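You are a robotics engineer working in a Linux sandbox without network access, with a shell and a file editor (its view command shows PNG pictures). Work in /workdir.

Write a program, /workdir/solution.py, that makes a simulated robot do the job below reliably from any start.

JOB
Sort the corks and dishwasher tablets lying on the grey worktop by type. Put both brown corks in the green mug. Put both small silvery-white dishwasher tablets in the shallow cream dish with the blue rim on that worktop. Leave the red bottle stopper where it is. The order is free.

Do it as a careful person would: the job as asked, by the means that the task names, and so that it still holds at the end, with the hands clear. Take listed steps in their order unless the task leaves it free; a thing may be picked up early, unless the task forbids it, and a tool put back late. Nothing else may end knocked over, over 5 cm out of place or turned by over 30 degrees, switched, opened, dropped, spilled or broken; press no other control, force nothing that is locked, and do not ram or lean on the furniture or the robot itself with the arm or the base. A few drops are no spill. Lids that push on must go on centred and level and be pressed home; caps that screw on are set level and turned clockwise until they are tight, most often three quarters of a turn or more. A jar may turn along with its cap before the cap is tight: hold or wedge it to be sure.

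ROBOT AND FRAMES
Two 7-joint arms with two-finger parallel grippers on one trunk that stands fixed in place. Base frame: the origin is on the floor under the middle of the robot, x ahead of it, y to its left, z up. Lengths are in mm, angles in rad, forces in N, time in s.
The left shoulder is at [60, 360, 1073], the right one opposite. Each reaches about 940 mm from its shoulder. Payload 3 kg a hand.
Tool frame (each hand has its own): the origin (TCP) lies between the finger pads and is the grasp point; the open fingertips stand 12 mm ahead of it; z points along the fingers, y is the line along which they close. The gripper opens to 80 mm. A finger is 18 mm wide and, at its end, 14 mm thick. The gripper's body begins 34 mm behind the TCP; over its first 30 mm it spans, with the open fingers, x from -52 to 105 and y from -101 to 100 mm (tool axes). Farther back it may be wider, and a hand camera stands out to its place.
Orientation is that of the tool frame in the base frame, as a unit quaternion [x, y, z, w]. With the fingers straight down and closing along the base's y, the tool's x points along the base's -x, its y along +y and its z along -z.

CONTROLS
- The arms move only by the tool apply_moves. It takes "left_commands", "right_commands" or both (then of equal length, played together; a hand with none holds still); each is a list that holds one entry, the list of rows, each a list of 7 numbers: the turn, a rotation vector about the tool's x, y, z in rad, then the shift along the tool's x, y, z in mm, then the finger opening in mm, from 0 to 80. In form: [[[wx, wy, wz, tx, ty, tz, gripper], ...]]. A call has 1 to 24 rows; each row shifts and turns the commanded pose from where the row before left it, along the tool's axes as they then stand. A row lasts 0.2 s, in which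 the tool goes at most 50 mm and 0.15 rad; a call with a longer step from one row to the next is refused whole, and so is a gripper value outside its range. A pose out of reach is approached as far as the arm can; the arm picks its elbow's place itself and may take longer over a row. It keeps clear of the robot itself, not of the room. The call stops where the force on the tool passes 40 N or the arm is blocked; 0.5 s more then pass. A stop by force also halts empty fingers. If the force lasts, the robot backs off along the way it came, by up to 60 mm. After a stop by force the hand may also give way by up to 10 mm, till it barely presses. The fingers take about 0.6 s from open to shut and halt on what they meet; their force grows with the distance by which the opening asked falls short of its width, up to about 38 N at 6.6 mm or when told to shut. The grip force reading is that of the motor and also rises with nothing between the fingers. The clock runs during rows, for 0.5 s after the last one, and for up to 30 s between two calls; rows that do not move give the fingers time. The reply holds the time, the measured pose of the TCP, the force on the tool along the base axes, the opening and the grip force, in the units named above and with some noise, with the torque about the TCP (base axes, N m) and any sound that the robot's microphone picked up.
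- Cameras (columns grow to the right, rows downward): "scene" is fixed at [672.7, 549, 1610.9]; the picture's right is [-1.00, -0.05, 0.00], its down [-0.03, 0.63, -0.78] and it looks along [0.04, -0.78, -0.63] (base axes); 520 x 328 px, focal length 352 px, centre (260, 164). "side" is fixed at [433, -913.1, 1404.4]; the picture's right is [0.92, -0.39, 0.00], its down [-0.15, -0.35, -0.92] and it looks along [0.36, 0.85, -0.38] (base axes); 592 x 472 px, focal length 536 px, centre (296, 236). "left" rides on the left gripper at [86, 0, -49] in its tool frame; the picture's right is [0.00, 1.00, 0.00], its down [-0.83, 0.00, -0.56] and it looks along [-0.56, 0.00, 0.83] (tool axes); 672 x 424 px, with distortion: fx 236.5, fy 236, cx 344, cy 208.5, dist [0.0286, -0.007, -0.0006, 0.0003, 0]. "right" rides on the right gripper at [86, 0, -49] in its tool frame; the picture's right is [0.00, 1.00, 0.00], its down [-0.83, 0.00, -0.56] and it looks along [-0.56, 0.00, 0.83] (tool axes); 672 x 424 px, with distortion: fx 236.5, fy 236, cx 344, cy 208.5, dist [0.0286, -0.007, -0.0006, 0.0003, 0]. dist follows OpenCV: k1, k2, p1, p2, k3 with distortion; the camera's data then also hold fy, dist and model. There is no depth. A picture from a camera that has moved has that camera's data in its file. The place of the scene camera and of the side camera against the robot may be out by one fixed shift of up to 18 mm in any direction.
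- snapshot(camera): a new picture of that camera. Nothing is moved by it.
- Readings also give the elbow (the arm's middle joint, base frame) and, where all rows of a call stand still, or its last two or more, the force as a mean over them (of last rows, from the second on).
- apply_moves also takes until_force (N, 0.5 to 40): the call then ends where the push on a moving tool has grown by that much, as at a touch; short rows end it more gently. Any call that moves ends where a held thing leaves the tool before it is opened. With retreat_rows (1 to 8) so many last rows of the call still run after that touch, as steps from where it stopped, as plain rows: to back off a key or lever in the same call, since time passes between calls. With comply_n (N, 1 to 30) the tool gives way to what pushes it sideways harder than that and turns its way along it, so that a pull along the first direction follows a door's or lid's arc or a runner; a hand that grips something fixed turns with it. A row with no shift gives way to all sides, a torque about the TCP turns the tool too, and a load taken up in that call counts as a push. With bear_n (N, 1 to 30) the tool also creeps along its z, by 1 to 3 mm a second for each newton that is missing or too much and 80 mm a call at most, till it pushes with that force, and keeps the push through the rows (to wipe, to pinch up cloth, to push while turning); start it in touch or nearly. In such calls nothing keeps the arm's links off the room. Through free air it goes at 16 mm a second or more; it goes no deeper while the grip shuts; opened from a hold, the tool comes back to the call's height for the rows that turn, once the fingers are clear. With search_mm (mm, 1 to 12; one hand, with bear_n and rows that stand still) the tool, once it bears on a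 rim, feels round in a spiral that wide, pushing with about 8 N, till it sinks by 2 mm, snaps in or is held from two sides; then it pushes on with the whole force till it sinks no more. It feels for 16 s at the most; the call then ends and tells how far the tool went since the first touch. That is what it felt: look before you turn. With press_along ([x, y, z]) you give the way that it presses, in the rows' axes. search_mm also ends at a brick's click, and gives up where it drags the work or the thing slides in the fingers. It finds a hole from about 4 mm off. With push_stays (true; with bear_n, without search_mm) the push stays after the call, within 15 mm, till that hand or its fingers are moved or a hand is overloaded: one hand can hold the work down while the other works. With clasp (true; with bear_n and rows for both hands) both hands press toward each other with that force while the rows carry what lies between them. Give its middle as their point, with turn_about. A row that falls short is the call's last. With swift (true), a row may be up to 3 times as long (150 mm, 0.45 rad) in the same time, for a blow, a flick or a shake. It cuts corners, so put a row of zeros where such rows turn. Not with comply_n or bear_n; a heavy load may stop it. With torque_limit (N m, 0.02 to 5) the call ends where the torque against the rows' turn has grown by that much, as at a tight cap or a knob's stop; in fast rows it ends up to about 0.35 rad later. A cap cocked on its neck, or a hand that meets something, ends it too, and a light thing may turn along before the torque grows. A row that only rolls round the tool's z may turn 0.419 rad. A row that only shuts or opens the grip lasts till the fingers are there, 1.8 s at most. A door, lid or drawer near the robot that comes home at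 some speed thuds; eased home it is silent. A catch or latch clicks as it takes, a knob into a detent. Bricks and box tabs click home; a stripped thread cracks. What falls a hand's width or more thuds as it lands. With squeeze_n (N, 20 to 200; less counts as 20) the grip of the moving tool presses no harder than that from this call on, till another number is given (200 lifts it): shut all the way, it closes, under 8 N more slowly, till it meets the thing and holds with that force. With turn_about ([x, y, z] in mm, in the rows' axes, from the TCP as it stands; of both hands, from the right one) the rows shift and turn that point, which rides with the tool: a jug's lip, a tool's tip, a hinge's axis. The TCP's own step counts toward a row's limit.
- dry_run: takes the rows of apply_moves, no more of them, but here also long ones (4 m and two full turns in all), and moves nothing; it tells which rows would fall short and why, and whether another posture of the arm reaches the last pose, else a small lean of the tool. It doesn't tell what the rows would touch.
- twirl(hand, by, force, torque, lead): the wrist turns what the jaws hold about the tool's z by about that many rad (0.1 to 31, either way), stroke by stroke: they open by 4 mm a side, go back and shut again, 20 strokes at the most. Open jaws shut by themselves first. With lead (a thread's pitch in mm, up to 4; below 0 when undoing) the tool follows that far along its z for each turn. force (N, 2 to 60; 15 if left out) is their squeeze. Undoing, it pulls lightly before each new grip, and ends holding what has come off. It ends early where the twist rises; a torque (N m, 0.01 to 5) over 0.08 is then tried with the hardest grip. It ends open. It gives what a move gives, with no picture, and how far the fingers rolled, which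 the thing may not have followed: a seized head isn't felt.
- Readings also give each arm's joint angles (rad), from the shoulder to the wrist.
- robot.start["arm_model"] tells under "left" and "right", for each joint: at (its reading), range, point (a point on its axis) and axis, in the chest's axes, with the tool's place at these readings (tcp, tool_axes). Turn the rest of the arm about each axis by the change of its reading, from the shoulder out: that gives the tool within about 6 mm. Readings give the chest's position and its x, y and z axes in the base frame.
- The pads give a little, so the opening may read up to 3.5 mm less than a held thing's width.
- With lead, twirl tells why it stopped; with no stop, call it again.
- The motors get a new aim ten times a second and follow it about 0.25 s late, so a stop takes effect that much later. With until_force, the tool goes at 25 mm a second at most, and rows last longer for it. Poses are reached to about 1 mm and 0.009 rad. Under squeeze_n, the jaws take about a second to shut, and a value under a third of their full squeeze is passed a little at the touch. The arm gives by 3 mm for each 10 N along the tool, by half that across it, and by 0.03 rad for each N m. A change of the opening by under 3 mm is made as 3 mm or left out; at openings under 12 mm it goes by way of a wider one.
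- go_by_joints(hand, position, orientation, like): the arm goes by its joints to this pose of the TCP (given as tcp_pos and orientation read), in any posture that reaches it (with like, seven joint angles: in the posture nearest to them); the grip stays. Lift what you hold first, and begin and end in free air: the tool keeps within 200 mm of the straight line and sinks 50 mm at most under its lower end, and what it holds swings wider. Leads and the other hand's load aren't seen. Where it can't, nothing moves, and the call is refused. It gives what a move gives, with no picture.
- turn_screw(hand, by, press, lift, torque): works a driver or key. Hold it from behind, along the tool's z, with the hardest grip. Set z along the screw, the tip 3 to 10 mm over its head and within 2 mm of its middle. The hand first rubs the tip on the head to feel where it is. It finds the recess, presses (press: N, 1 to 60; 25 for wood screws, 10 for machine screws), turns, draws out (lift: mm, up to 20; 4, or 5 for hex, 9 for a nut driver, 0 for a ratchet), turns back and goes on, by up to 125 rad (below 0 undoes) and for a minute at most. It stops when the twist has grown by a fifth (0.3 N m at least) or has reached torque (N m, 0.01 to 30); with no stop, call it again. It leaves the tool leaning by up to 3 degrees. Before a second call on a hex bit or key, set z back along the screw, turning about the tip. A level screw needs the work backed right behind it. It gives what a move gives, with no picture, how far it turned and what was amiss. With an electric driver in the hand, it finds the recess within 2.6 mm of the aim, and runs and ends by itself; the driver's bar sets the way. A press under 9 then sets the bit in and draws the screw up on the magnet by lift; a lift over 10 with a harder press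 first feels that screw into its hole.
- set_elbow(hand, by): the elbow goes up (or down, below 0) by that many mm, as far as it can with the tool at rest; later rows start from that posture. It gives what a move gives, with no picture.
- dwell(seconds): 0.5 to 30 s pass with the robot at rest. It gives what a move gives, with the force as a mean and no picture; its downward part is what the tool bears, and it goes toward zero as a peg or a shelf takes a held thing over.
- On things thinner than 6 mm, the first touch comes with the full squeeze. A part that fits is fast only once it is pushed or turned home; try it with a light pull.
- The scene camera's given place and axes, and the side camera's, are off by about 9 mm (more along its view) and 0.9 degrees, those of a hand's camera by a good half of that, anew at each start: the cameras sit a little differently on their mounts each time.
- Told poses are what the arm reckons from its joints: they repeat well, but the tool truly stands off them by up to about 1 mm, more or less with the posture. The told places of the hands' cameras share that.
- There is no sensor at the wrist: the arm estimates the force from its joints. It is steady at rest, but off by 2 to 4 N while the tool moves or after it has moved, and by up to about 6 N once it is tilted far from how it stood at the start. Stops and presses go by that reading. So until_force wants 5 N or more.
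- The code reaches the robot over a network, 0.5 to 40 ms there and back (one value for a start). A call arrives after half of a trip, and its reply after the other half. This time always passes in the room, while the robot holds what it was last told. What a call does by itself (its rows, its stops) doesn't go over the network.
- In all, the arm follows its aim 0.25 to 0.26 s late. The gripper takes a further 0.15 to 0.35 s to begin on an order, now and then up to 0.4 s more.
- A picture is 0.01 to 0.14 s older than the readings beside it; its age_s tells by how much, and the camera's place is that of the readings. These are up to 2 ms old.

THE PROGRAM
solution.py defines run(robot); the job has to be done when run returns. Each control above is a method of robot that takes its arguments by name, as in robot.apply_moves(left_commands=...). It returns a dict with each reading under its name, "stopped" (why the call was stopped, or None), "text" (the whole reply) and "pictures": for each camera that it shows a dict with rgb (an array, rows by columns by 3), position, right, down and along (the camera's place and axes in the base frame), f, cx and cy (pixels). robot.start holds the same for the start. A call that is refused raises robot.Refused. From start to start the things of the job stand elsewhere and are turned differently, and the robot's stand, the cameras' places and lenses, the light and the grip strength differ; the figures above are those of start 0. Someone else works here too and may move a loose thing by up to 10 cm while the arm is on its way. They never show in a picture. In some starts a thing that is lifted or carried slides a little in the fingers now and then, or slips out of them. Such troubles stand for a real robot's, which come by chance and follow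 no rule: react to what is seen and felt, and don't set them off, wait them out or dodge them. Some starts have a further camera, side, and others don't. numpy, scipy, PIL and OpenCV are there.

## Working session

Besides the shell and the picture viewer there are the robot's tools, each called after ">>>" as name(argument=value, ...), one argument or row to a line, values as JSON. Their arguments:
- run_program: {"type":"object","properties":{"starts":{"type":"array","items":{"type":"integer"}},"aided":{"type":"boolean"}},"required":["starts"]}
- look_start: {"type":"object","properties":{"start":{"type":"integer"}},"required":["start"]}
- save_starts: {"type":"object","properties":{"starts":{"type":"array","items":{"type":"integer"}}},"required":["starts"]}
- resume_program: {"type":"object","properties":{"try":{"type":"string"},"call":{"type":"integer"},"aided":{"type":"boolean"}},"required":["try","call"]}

Start 0 reads:
time: 0.0
left_tcp_pos: [476.3, 91.2, 1200.1]
left_orientation: [0.001, 1.0, 0.001, 0.001]
left_ft_force: [0.0, 0.0, 0.0]
left_moment: [0.0, 0.0, 0.0]
left_width: 80.0
left_grip_force: 0.0
left_joint angles: [0.449, -0.211, 0.113, 1.974, 0.021, 1.379, 0.553]
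left_elbow: [68.0, 346.0, 1399.0]
right_tcp_pos: [486.2, -342.3, 1203.6]
right_orientation: [-0.001, 1.0, 0.001, 0.0]
right_ft_force: [0.0, 0.0, 0.0]
right_moment: [0.0, 0.0, 0.0]
right_width: 80.0
right_grip_force: 0.1
right_joint angles: [0.058, -0.421, -0.014, 2.162, -0.005, 1.4, 0.044]
right_elbow: [6.1, -364.1, 1395.0]
chest position: [0.0, -0.1, 1073.0]
chest axes: [[1.0, 0.0, 0.0], [0.0, 1.0, 0.0], [0.0, 0.0, 1.0]]
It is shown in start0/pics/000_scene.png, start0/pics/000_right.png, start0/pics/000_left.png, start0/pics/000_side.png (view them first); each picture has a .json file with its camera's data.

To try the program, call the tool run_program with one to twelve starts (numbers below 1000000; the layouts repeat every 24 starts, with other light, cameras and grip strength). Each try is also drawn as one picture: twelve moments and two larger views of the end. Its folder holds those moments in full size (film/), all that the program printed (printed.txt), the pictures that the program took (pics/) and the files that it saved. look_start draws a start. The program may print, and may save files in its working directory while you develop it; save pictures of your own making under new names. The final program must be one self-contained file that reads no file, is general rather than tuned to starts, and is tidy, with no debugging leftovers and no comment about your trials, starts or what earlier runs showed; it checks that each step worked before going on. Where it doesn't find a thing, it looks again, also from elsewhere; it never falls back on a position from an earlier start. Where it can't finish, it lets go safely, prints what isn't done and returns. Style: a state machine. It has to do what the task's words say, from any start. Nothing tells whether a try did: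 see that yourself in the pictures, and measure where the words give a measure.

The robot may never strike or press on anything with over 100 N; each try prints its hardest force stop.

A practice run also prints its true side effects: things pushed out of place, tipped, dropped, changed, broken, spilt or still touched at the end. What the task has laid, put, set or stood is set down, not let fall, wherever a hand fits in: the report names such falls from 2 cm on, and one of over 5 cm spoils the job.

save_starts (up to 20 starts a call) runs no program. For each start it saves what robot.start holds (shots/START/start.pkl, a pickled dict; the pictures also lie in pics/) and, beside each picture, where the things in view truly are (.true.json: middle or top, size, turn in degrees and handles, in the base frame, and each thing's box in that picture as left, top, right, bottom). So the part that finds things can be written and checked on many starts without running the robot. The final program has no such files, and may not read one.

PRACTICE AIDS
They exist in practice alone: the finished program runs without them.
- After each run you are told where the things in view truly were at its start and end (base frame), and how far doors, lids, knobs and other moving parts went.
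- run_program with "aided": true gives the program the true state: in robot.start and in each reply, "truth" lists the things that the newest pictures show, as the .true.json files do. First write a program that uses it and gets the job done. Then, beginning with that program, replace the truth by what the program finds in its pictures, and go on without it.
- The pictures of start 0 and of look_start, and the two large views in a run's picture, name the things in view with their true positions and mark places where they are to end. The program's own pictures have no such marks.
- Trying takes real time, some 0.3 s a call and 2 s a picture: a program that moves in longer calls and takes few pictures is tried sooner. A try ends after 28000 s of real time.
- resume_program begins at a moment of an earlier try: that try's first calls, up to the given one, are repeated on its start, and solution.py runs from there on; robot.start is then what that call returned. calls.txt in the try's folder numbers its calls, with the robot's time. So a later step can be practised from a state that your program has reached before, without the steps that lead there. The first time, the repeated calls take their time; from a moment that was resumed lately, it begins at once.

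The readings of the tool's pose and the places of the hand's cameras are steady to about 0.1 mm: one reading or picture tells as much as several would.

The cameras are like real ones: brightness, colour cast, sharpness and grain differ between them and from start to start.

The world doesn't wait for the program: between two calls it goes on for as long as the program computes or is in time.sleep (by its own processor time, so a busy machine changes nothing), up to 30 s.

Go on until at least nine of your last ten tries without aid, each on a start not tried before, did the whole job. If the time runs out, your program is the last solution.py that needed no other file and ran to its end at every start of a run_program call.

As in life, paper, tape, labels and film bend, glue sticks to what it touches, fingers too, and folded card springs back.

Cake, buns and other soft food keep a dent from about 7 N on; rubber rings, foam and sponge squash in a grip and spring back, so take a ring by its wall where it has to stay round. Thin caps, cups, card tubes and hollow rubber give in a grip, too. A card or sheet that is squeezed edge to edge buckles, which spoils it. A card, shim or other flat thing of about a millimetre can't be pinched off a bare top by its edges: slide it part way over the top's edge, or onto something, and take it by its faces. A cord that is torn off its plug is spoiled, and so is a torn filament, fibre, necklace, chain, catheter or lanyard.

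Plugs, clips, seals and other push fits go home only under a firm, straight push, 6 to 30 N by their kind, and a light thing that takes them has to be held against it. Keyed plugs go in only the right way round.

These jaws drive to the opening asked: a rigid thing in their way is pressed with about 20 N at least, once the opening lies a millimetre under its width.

```bash
cd /workdir; ls -laR . | head -50; for f in start0/pics/*.json; do echo $f; cat $f; echo; done; nproc; free -g; python3 -c "import numpy, scipy, cv2, PIL, sys; print(sys.version, numpy.__version__, scipy.__version__, cv2.__version__, PIL.__version__)"; pip list 2>/dev/null
```

```text
.:
total 16
drwxr-xr-x  4 agent agent 4096 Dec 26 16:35 .
drwxr-xr-x 22 root  root  4096 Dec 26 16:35 ..
drwxr-xr-x  2 agent agent 4096 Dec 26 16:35 pics
drwxr-xr-x  3 agent agent 4096 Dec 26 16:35 start0

./pics:
total 8
drwxr-xr-x 2 agent agent 4096 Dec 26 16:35 .
drwxr-xr-x 4 agent agent 4096 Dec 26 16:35 ..

./start0:
total 12
drwxr-xr-x 3 agent agent 4096 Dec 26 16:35 .
drwxr-xr-x 4 agent agent 4096 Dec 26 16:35 ..
drwxr-xr-x 2 agent agent 4096 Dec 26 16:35 pics

./start0/pics:
total 1456
drwxr-xr-x 2 agent agent   4096 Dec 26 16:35 .
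drwxr-xr-x 3 agent agent   4096 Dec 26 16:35 ..
-rw-r--r-- 1 agent agent    268 Jan  1  1970 000_left.json
-rw-r--r-- 1 agent agent 398299 Jan  1  1970 000_left.png
-rw-r--r-- 1 agent agent    272 Jan  1  1970 000_right.json
-rw-r--r-- 1 agent agent 394195 Jan  1  1970 000_right.png
-rw-r--r-- 1 agent agent    196 Jan  1  1970 000_scene.json
-rw-r--r-- 1 agent agent 250292 Jan  1  1970 000_scene.png
-rw-r--r-- 1 agent agent    196 Jan  1  1970 000_side.json
-rw-r--r-- 1 agent agent 412474 Jan  1  1970 000_side.png
start0/pics/000_left.json
{"position": [390.4, 91.0, 1249.3], "right": [0.0023, 1.0, 0.0021], "down": [0.8258, -0.0031, 0.564], "along": [0.564, 0.0004, -0.8258], "f": 236.5, "cx": 344.0, "cy": 208.5, "fy": 236.0, "dist": [0.0286, -0.007, -0.0006, 0.0003, 0], "model": "radial", "age_s": 0.042}
start0/pics/000_right.json
{"position": [400.4, -343.0, 1252.1], "right": [-0.0013, 1.0, 0.0012], "down": [0.8275, 0.0005, 0.5614], "along": [0.5614, 0.0017, -0.8275], "f": 236.5, "cx": 344.0, "cy": 208.5, "fy": 236.0, "dist": [0.0286, -0.007, -0.0006, 0.0003, 0], "model": "radial", "age_s": 0.043}
start0/pics/000_scene.json
{"position": [672.7, 549.0, 1610.9], "right": [-0.9988, -0.049, 0.0], "down": [-0.0307, 0.6254, -0.7797], "along": [0.0382, -0.7788, -0.6262], "f": 351.6, "cx": 260.0, "cy": 164.0, "age_s": 0.023}
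start0/pics/000_side.json
{"position": [433.0, -913.1, 1404.4], "right": [0.9201, -0.3917, 0.0], "down": [-0.149, -0.3501, -0.9248], "along": [0.3622, 0.8509, -0.3805], "f": 536.4, "cx": 296.0, "cy": 236.0, "age_s": 0.032}
2
               total        used        free      shared  buff/cache   available
Mem:               3           0           3           0           0           3
Swap:              0           0           0
3.13.15 (main, Aug  5 2026, 12:25:43) [GCC 15.3.0] 2.3.5 1.16.1 4.12.0 12.3.0
```

View /workdir/start0/pics/000_scene.png

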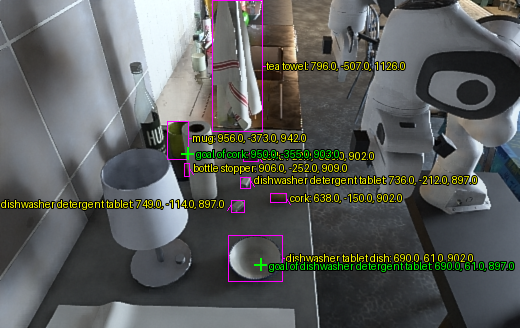

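View /workdir/start0/pics/000_right.png

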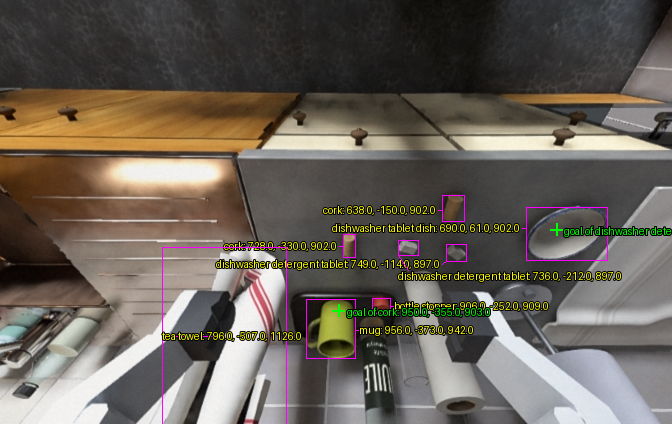

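View /workdir/start0/pics/000_left.png

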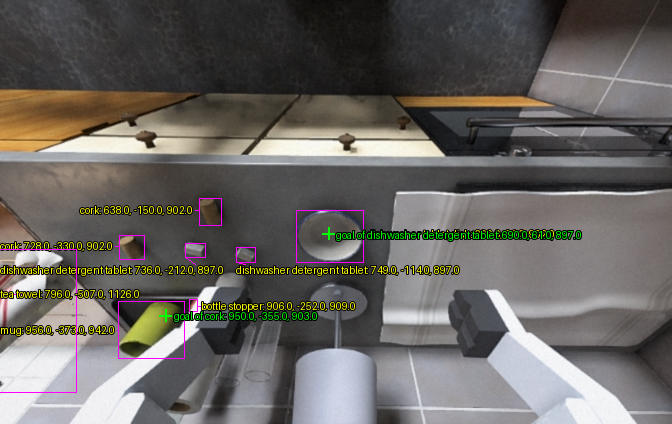

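View /workdir/start0/pics/000_side.png

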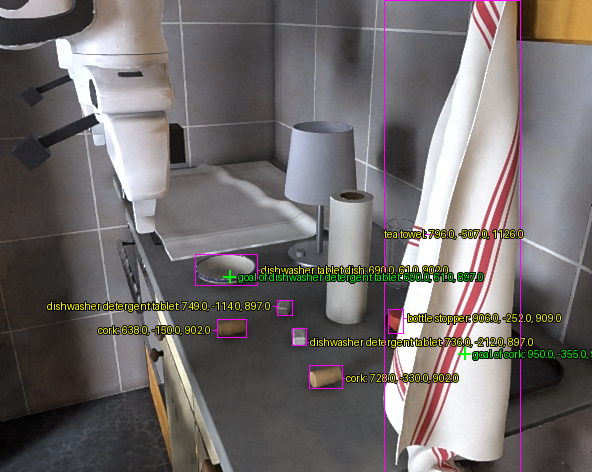

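>>> save_starts(
  starts=[0,1,2,3,4,5,6,7,8,9,10,11,12,13,14,15,16,17,18,19],
)

```text
shots/0: start.pkl, pics/000_scene.true.json, pics/000_right.true.json, pics/000_left.true.json, pics/000_side.true.json
shots/1: start.pkl, pics/000_scene.true.json, pics/000_right.true.json, pics/000_left.true.json, pics/000_side.true.json
shots/2: start.pkl, pics/000_scene.true.json, pics/000_right.true.json, pics/000_left.true.json, pics/000_side.true.json
shots/3: start.pkl, pics/000_scene.true.json, pics/000_right.true.json, pics/000_left.true.json, pics/000_side.true.json
shots/4: start.pkl, pics/000_scene.true.json, pics/000_right.true.json, pics/000_left.true.json, pics/000_side.true.json
shots/5: start.pkl, pics/000_scene.true.json, pics/000_right.true.json, pics/000_left.true.json, pics/000_side.true.json
shots/6: start.pkl, pics/000_scene.true.json, pics/000_right.true.json, pics/000_left.true.json, pics/000_side.true.json
shots/7: start.pkl, pics/000_scene.true.json, pics/000_right.true.json, pics/000_left.true.json, pics/000_side.true.json
shots/8: start.pkl, pics/000_scene.true.json, pics/000_right.true.json, pics/000_left.true.json, pics/000_side.true.json
shots/9: start.pkl, pics/000_scene.true.json, pics/000_right.true.json, pics/000_left.true.json, pics/000_side.true.json
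shots/10: start.pkl, pics/000_scene.true.json, pics/000_right.true.json, pics/000_left.true.json, pics/000_side.true.json
shots/11: start.pkl, pics/000_scene.true.json, pics/000_right.true.json, pics/000_left.true.json, pics/000_side.true.json
shots/12: start.pkl, pics/000_scene.true.json, pics/000_right.true.json, pics/000_left.true.json, pics/000_side.true.json
shots/13: start.pkl, pics/000_scene.true.json, pics/000_right.true.json, pics/000_left.true.json, pics/000_side.true.json
shots/14: start.pkl, pics/000_scene.true.json, pics/000_right.true.json, pics/000_left.true.json, pics/000_side.true.json
shots/15: start.pkl, pics/000_scene.true.json, pics/000_right.true.json, pics/000_left.true.json, pics/000_side.true.json
shots/16: start.pkl, pics/000_scene.true.json, pics/000_right.true.json, pics/000_left.true.json, pics/000_side.true.json
shots/17: start.pkl, pics/000_scene.true.json, pics/000_right.true.json, pics/000_left.true.json, pics/000_side.true.json
shots/18: start.pkl, pics/000_scene.true.json, pics/000_right.true.json, pics/000_left.true.json, pics/000_side.true.json
shots/19: start.pkl, pics/000_scene.true.json, pics/000_right.true.json, pics/000_left.true.json, pics/000_side.true.json
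```

>>> save_starts(
  starts=[20,21,22,23],
)

```text
shots/20: start.pkl, pics/000_scene.true.json, pics/000_right.true.json, pics/000_left.true.json, pics/000_side.true.json
shots/21: start.pkl, pics/000_scene.true.json, pics/000_right.true.json, pics/000_left.true.json, pics/000_side.true.json
shots/22: start.pkl, pics/000_scene.true.json, pics/000_right.true.json, pics/000_left.true.json, pics/000_side.true.json
shots/23: start.pkl, pics/000_scene.true.json, pics/000_right.true.json, pics/000_left.true.json, pics/000_side.true.json
```

```bash
cd /workdir; ls -R shots/0; for f in shots/0/pics/*.true.json; do echo $f; cat $f; echo; done; python3 -c "
import pickle
s=pickle.load(open('shots/0/start.pkl','rb'))
for k,v in s.items():
    if k=='pictures':
        for c,p in v.items():
            print(c,{a:(b if a!='rgb' else b.shape) for a,b in p.items()})
    else: print(k,':',v)
"
```

```text
shots/0:
pics
start.pkl

shots/0/pics:
000_left.json
000_left.png
000_left.true.json
000_right.json
000_right.png
000_right.true.json
000_scene.json
000_scene.png
000_scene.true.json
000_side.json
000_side.png
000_side.true.json
shots/0/pics/000_left.true.json
{"time_s": 0.0, "things": [{"name": "cork", "centre": [638.0, -150.0, 902.0], "size": [24.0, 24.0, 44.0], "yaw": -90.0, "tilt": 90, "foot_top_z": [887.0, 916.0], "box": [199, 198, 221, 225]}, {"name": "mug", "centre": [956.0, -373.0, 942.0], "size": [121.0, 82.0, 95.0], "yaw": -70.0, "tilt": 0, "foot_top_z": [894.0, 989.0], "handles": [[975.0, -423.0, 948.0]], "box": [118, 301, 184, 358]}, {"name": "cork", "centre": [728.0, -330.0, 902.0], "size": [24.0, 24.0, 44.0], "yaw": -90.0, "tilt": 90, "foot_top_z": [887.0, 916.0], "box": [119, 235, 144, 259]}, {"name": "dishwasher detergent tablet", "centre": [749.0, -114.0, 897.0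], "size": [34.0, 22.0, 15.0], "yaw": -126.0, "tilt": 0, "foot_top_z": [890.0, 905.0], "box": [236, 247, 255, 262]}, {"name": "dishwasher tablet dish", "centre": [690.0, 61.0, 902.0], "size": [124.0, 124.0, 23.0], "yaw": -113.0, "tilt": 0, "foot_top_z": [890.0, 913.0], "box": [296, 210, 363, 262]}, {"name": "dishwasher detergent tablet", "centre": [736.0, -212.0, 897.0], "size": [34.0, 22.0, 15.0], "yaw": -109.0, "tilt": 0, "foot_top_z": [890.0, 905.0], "box": [185, 243, 205, 257]}, {"name": "bottle stopper", "centre": [906.0, -252.0, 909.0], "size": [36.0, 36.0, 30.0], "yaw": 100.0, "tilt": 0, "foot_top_z": [894.0, 924.0], "box": [189, 299, 197, 311]}, {"name": "tea towel", "centre": [796.0, -507.0, 1126.0], "corners": [[860.0, -471.0, 1083.0], [761.0, -441.0, 1111.0], [701.0, -553.0, 951.0], [842.0, -560.0, 913.0]], "top_z": 1495.0, "own_corners": [[759.0, -553.0, 891.0], [701.0, -553.0, 951.0], [793.0, -503.0, 1495.0], [761.0, -441.0, 1111.0]], "lies_open": 0.08, "box": [-5, 249, 76, 392]}]}
shots/0/pics/000_right.true.json
{"time_s": 0.0, "things": [{"name": "cork", "centre": [638.0, -150.0, 902.0], "size": [24.0, 24.0, 44.0], "yaw": -90.0, "tilt": 90, "foot_top_z": [887.0, 916.0], "box": [442, 195, 464, 221]}, {"name": "mug", "centre": [956.0, -373.0, 942.0], "size": [121.0, 82.0, 95.0], "yaw": -70.0, "tilt": 0, "foot_top_z": [894.0, 989.0], "handles": [[975.0, -423.0, 948.0]], "box": [306, 299, 355, 358]}, {"name": "cork", "centre": [728.0, -330.0, 902.0], "size": [24.0, 24.0, 44.0], "yaw": -90.0, "tilt": 90, "foot_top_z": [887.0, 916.0], "box": [343, 234, 355, 257]}, {"name": "dishwasher detergent tablet", "centre": [749.0, -114.0, 897.0], "size": [34.0, 22.0, 15.0], "yaw": -126.0, "tilt": 0, "foot_top_z": [890.0, 905.0], "box": [446, 244, 466, 261]}, {"name": "dishwasher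 tablet dish", "centre": [690.0, 61.0, 902.0], "size": [124.0, 124.0, 23.0], "yaw": -113.0, "tilt": 0, "foot_top_z": [890.0, 913.0], "box": [526, 207, 607, 260]}, {"name": "dishwasher detergent tablet", "centre": [736.0, -212.0, 897.0], "size": [34.0, 22.0, 15.0], "yaw": -109.0, "tilt": 0, "foot_top_z": [890.0, 905.0], "box": [398, 240, 418, 255]}, {"name": "bottle stopper", "centre": [906.0, -252.0, 909.0], "size": [36.0, 36.0, 30.0], "yaw": 100.0, "tilt": 0, "foot_top_z": [894.0, 924.0], "box": [372, 298, 390, 313]}, {"name": "tea towel", "centre": [796.0, -507.0, 1126.0], "corners": [[860.0, -471.0, 1083.0], [761.0, -441.0, 1111.0], [701.0, -553.0, 951.0], [842.0, -560.0, 913.0]], "top_z": 1495.0, "own_corners": [[759.0, -553.0, 891.0], [701.0, -553.0, 951.0], [793.0, -503.0, 1495.0], [761.0, -441.0, 1111.0]], "lies_open": 0.08, "box": [162, 247, 286, 427]}]}
shots/0/pics/000_scene.true.json
{"time_s": 0.0, "things": [{"name": "cork", "centre": [638.0, -150.0, 902.0], "size": [24.0, 24.0, 44.0], "yaw": -90.0, "tilt": 90, "foot_top_z": [887.0, 916.0], "box": [270, 193, 286, 202]}, {"name": "mug", "centre": [956.0, -373.0, 942.0], "size": [121.0, 82.0, 95.0], "yaw": -70.0, "tilt": 0, "foot_top_z": [894.0, 989.0], "handles": [[975.0, -423.0, 948.0]], "box": [167, 121, 188, 159]}, {"name": "cork", "centre": [728.0, -330.0, 902.0], "size": [24.0, 24.0, 44.0], "yaw": -90.0, "tilt": 90, "foot_top_z": [887.0, 916.0], "box": [243, 153, 258, 161]}, {"name": "dishwasher detergent tablet", "centre": [749.0, -114.0, 897.0], "size": [34.0, 22.0, 15.0], "yaw": -126.0, "tilt": 0, "foot_top_z": [890.0, 905.0], "box": [231, 200, 244, 212]}, {"name": "dishwasher tablet dish", "centre": [690.0, 61.0, 902.0], "size": [124.0, 124.0, 23.0], "yaw": -113.0, "tilt": 0, "foot_top_z": [890.0, 913.0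], "box": [228, 235, 282, 281]}, {"name": "dishwasher detergent tablet", "centre": [736.0, -212.0, 897.0], "size": [34.0, 22.0, 15.0], "yaw": -109.0, "tilt": 0, "foot_top_z": [890.0, 905.0], "box": [240, 177, 250, 188]}, {"name": "bottle stopper", "centre": [906.0, -252.0, 909.0], "size": [36.0, 36.0, 30.0], "yaw": 100.0, "tilt": 0, "foot_top_z": [894.0, 924.0], "box": [184, 163, 189, 176]}, {"name": "tea towel", "centre": [796.0, -507.0, 1126.0], "corners": [[860.0, -471.0, 1083.0], [761.0, -441.0, 1111.0], [701.0, -553.0, 951.0], [842.0, -560.0, 913.0]], "top_z": 1495.0, "own_corners": [[759.0, -553.0, 891.0], [701.0, -553.0, 951.0], [793.0, -503.0, 1495.0], [761.0, -441.0, 1111.0]], "lies_open": 0.08, "box": [212, 0, 262, 131]}]}
shots/0/pics/000_side.true.json
{"time_s": 0.0, "things": [{"name": "cork", "centre": [638.0, -150.0, 902.0], "size": [24.0, 24.0, 44.0], "yaw": -90.0, "tilt": 90, "foot_top_z": [887.0, 916.0], "box": [217, 319, 246, 337]}, {"name": "mug", "centre": [956.0, -373.0, 942.0], "size": [121.0, 82.0, 95.0], "yaw": -70.0, "tilt": 0, "foot_top_z": [894.0, 989.0], "handles": [[975.0, -423.0, 948.0]]}, {"name": "cork", "centre": [728.0, -330.0, 902.0], "size": [24.0, 24.0, 44.0], "yaw": -90.0, "tilt": 90, "foot_top_z": [887.0, 916.0], "box": [309, 365, 342, 388]}, {"name": "dishwasher detergent tablet", "centre": [749.0, -114.0, 897.0], "size": [34.0, 22.0, 15.0], "yaw": -126.0, "tilt": 0, "foot_top_z": [890.0, 905.0], "box": [277, 300, 292, 315]}, {"name": "dishwasher tablet dish", "centre": [690.0, 61.0, 902.0], "size": [124.0, 124.0, 23.0], "yaw": -113.0, "tilt": 0, "foot_top_z": [890.0, 913.0], "box": [195, 254, 257, 285]}, {"name": "dishwasher detergent tablet", "centre": [736.0, -212.0, 897.0], "size": [34.0, 22.0, 15.0], "yaw": -109.0, "tilt": 0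, "foot_top_z": [890.0, 905.0], "box": [292, 328, 306, 345]}, {"name": "bottle stopper", "centre": [906.0, -252.0, 909.0], "size": [36.0, 36.0, 30.0], "yaw": 100.0, "tilt": 0, "foot_top_z": [894.0, 924.0], "box": [388, 309, 403, 333]}, {"name": "tea towel", "centre": [796.0, -507.0, 1126.0], "corners": [[860.0, -471.0, 1083.0], [761.0, -441.0, 1111.0], [701.0, -553.0, 951.0], [842.0, -560.0, 913.0]], "top_z": 1495.0, "own_corners": [[759.0, -553.0, 891.0], [701.0, -553.0, 951.0], [793.0, -503.0, 1495.0], [761.0, -441.0, 1111.0]], "lies_open": 0.08, "box": [384, 0, 520, 472]}]}
stopped : None
text : time: 0.0
left_tcp_pos: [476.3, 91.2, 1200.1]
left_orientation: [0.001, 1.0, 0.001, 0.001]
left_ft_force: [0.0, 0.0, 0.0]
left_moment: [0.0, 0.0, 0.0]
left_width: 80.0
left_grip_force: 0.0
left_joint angles: [0.449, -0.211, 0.113, 1.974, 0.021, 1.379, 0.553]
left_elbow: [68.0, 346.0, 1399.0]
right_tcp_pos: [486.2, -342.3, 1203.6]
right_orientation: [-0.001, 1.0, 0.001, 0.0]
right_ft_force: [0.0, 0.0, 0.0]
right_moment: [0.0, 0.0, 0.0]
right_width: 80.0
right_grip_force: 0.1
right_joint angles: [0.058, -0.421, -0.014, 2.162, -0.005, 1.4, 0.044]
right_elbow: [6.1, -364.1, 1395.0]
chest position: [0.0, -0.1, 1073.0]
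chest axes: [[1.0, 0.0, 0.0], [0.0, 1.0, 0.0], [0.0, 0.0, 1.0]]
time : 0.0
left_tcp_pos : [476.3, 91.2, 1200.1]
left_orientation : [0.001, 1.0, 0.001, 0.001]
left_ft_force : [0.0, 0.0, 0.0]
left_moment : [0.0, 0.0, 0.0]
left_width : 80.0
left_grip_force : 0.0
left_joint angles : [0.449, -0.211, 0.113, 1.974, 0.021, 1.379, 0.553]
left_elbow : [68.0, 346.0, 1399.0]
right_tcp_pos : [486.2, -342.3, 1203.6]
right_orientation : [-0.001, 1.0, 0.001, 0.0]
right_ft_force : [0.0, 0.0, 0.0]
right_moment : [0.0, 0.0, 0.0]
right_width : 80.0
right_grip_force : 0.1
right_joint angles : [0.058, -0.421, -0.014, 2.162, -0.005, 1.4, 0.044]
right_elbow : [6.1, -364.1, 1395.0]
chest position : [0.0, -0.1, 1073.0]
chest axes : [[1.0, 0.0, 0.0], [0.0, 1.0, 0.0], [0.0, 0.0, 1.0]]
scene {'position': array([ 672.7,  549. , 1610.9]), 'right': array([-0.9988, -0.049 ,  0.    ]), 'down': array([-0.0307,  0.6254, -0.7797]), 'along': array([ 0.0382, -0.7788, -0.6262]), 'f': 351.6, 'cx': 260.0, 'cy': 164.0, 'age_s': 0.023, 'rgb': (328, 520, 3)}
right {'position': array([ 400.4, -343. , 1252.1]), 'right': array([-0.0013,  1.    ,  0.0012]), 'down': array([8.275e-01, 5.000e-04, 5.614e-01]), 'along': array([ 0.5614,  0.0017, -0.8275]), 'f': 236.5, 'cx': 344.0, 'cy': 208.5, 'fy': 236.0, 'dist': array([ 0.0286, -0.007 , -0.0006,  0.0003,  0.    ]), 'model': 'radial', 'age_s': 0.043, 'rgb': (424, 672, 3)}
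left {'position': array([ 390.4,   91. , 1249.3]), 'right': array([0.0023, 1.    , 0.0021]), 'down': array([ 0.8258, -0.0031,  0.564 ]), 'along': array([ 5.640e-01,  4.000e-04, -8.258e-01]), 'f': 236.5, 'cx': 344.0, 'cy': 208.5, 'fy': 236.0, 'dist': array([ 0.0286, -0.007 , -0.0006,  0.0003,  0.    ]), 'model': 'radial', 'age_s': 0.042, 'rgb': (424, 672, 3)}
side {'position': array([ 433. , -913.1, 1404.4]), 'right': array([ 0.9201, -0.3917,  0.    ]), 'down': array([-0.149 , -0.3501, -0.9248]), 'along': array([ 0.3622,  0.8509, -0.3805]), 'f': 536.4, 'cx': 296.0, 'cy': 236.0, 'age_s': 0.032, 'rgb': (472, 592, 3)}
arm_model : {'left': {'at': [0.4482, -0.21206, 0.11345, 1.97309, 0.02147, 1.37846, 0.55362], 'range': [[-2.86234, 2.86234], [-1.72788, 1.72788], [-2.86234, 2.86234], [0.10472, 3.03687], [-2.86234, 2.86234], [-0.57596, 3.12414], [-3.64774, 2.07694]], 'point': [[60.0, 360.0, 0.0], [60.0, 360.0, 0.0], [0.1, 388.8, 308.9], [68.2, 345.7, 326.2], [401.0, 137.2, 334.0], [401.0, 137.2, 334.0], [476.0, 91.0, 227.1]], 'axis': [[0.0, 0.0, -1.0], [0.4334, 0.9012, 0.0], [0.1896, -0.0912, -0.9776], [0.5303, 0.8475, 0.0238], [-0.8346, 0.5169, 0.1904], [0.527, 0.8499, 0.0027], [-0.0021, -0.0018, 1.0]], 'slides': [False, False, False, False, False, False, False], 'tcp': [476.3, 91.2, 127.1], 'tool_axes': [[-1.0, 0.0014, -0.0021], [0.0014, 1.0, 0.0018], [0.0021, 0.0018, -1.0]]}, 'right': {'at': [0.05725, -0.42045, -0.01344, 2.16334, -0.00454, 1.39958, 0.04398], 'range': [[-2.86234, 2.86234], [-1.72788, 1.72788], [-2.86234, 2.86234], [0.10472, 3.03687], [-2.86234, 2.86234], [-0.57596, 3.12414], [-3.64774, 2.07694]], 'point': [[60.0, -360.0, 0.0], [60.0, -360.0, 0.0], [-68.8, -367.4, 288.5], [6.5, -364.2, 322.1], [398.5, -346.6, 337.7], [398.5, -346.6, 337.7], [486.4, -342.5, 230.6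]], 'axis': [[0.0, 0.0, 1.0], [-0.0572, 0.9984, 0.0], [-0.4075, -0.0234, 0.9129], [-0.045, 0.999, 0.0055], [0.9842, 0.0453, -0.1713], [-0.0458, 0.999, 0.0009], [-0.0008, 0.0009, -1.0]], 'slides': [False, False, False, False, False, False, False], 'tcp': [486.3, -342.4, 130.6], 'tool_axes': [[-1.0, -0.0019, 0.0008], [-0.0019, 1.0, 0.0009], [-0.0008, 0.0009, -1.0]]}}
```

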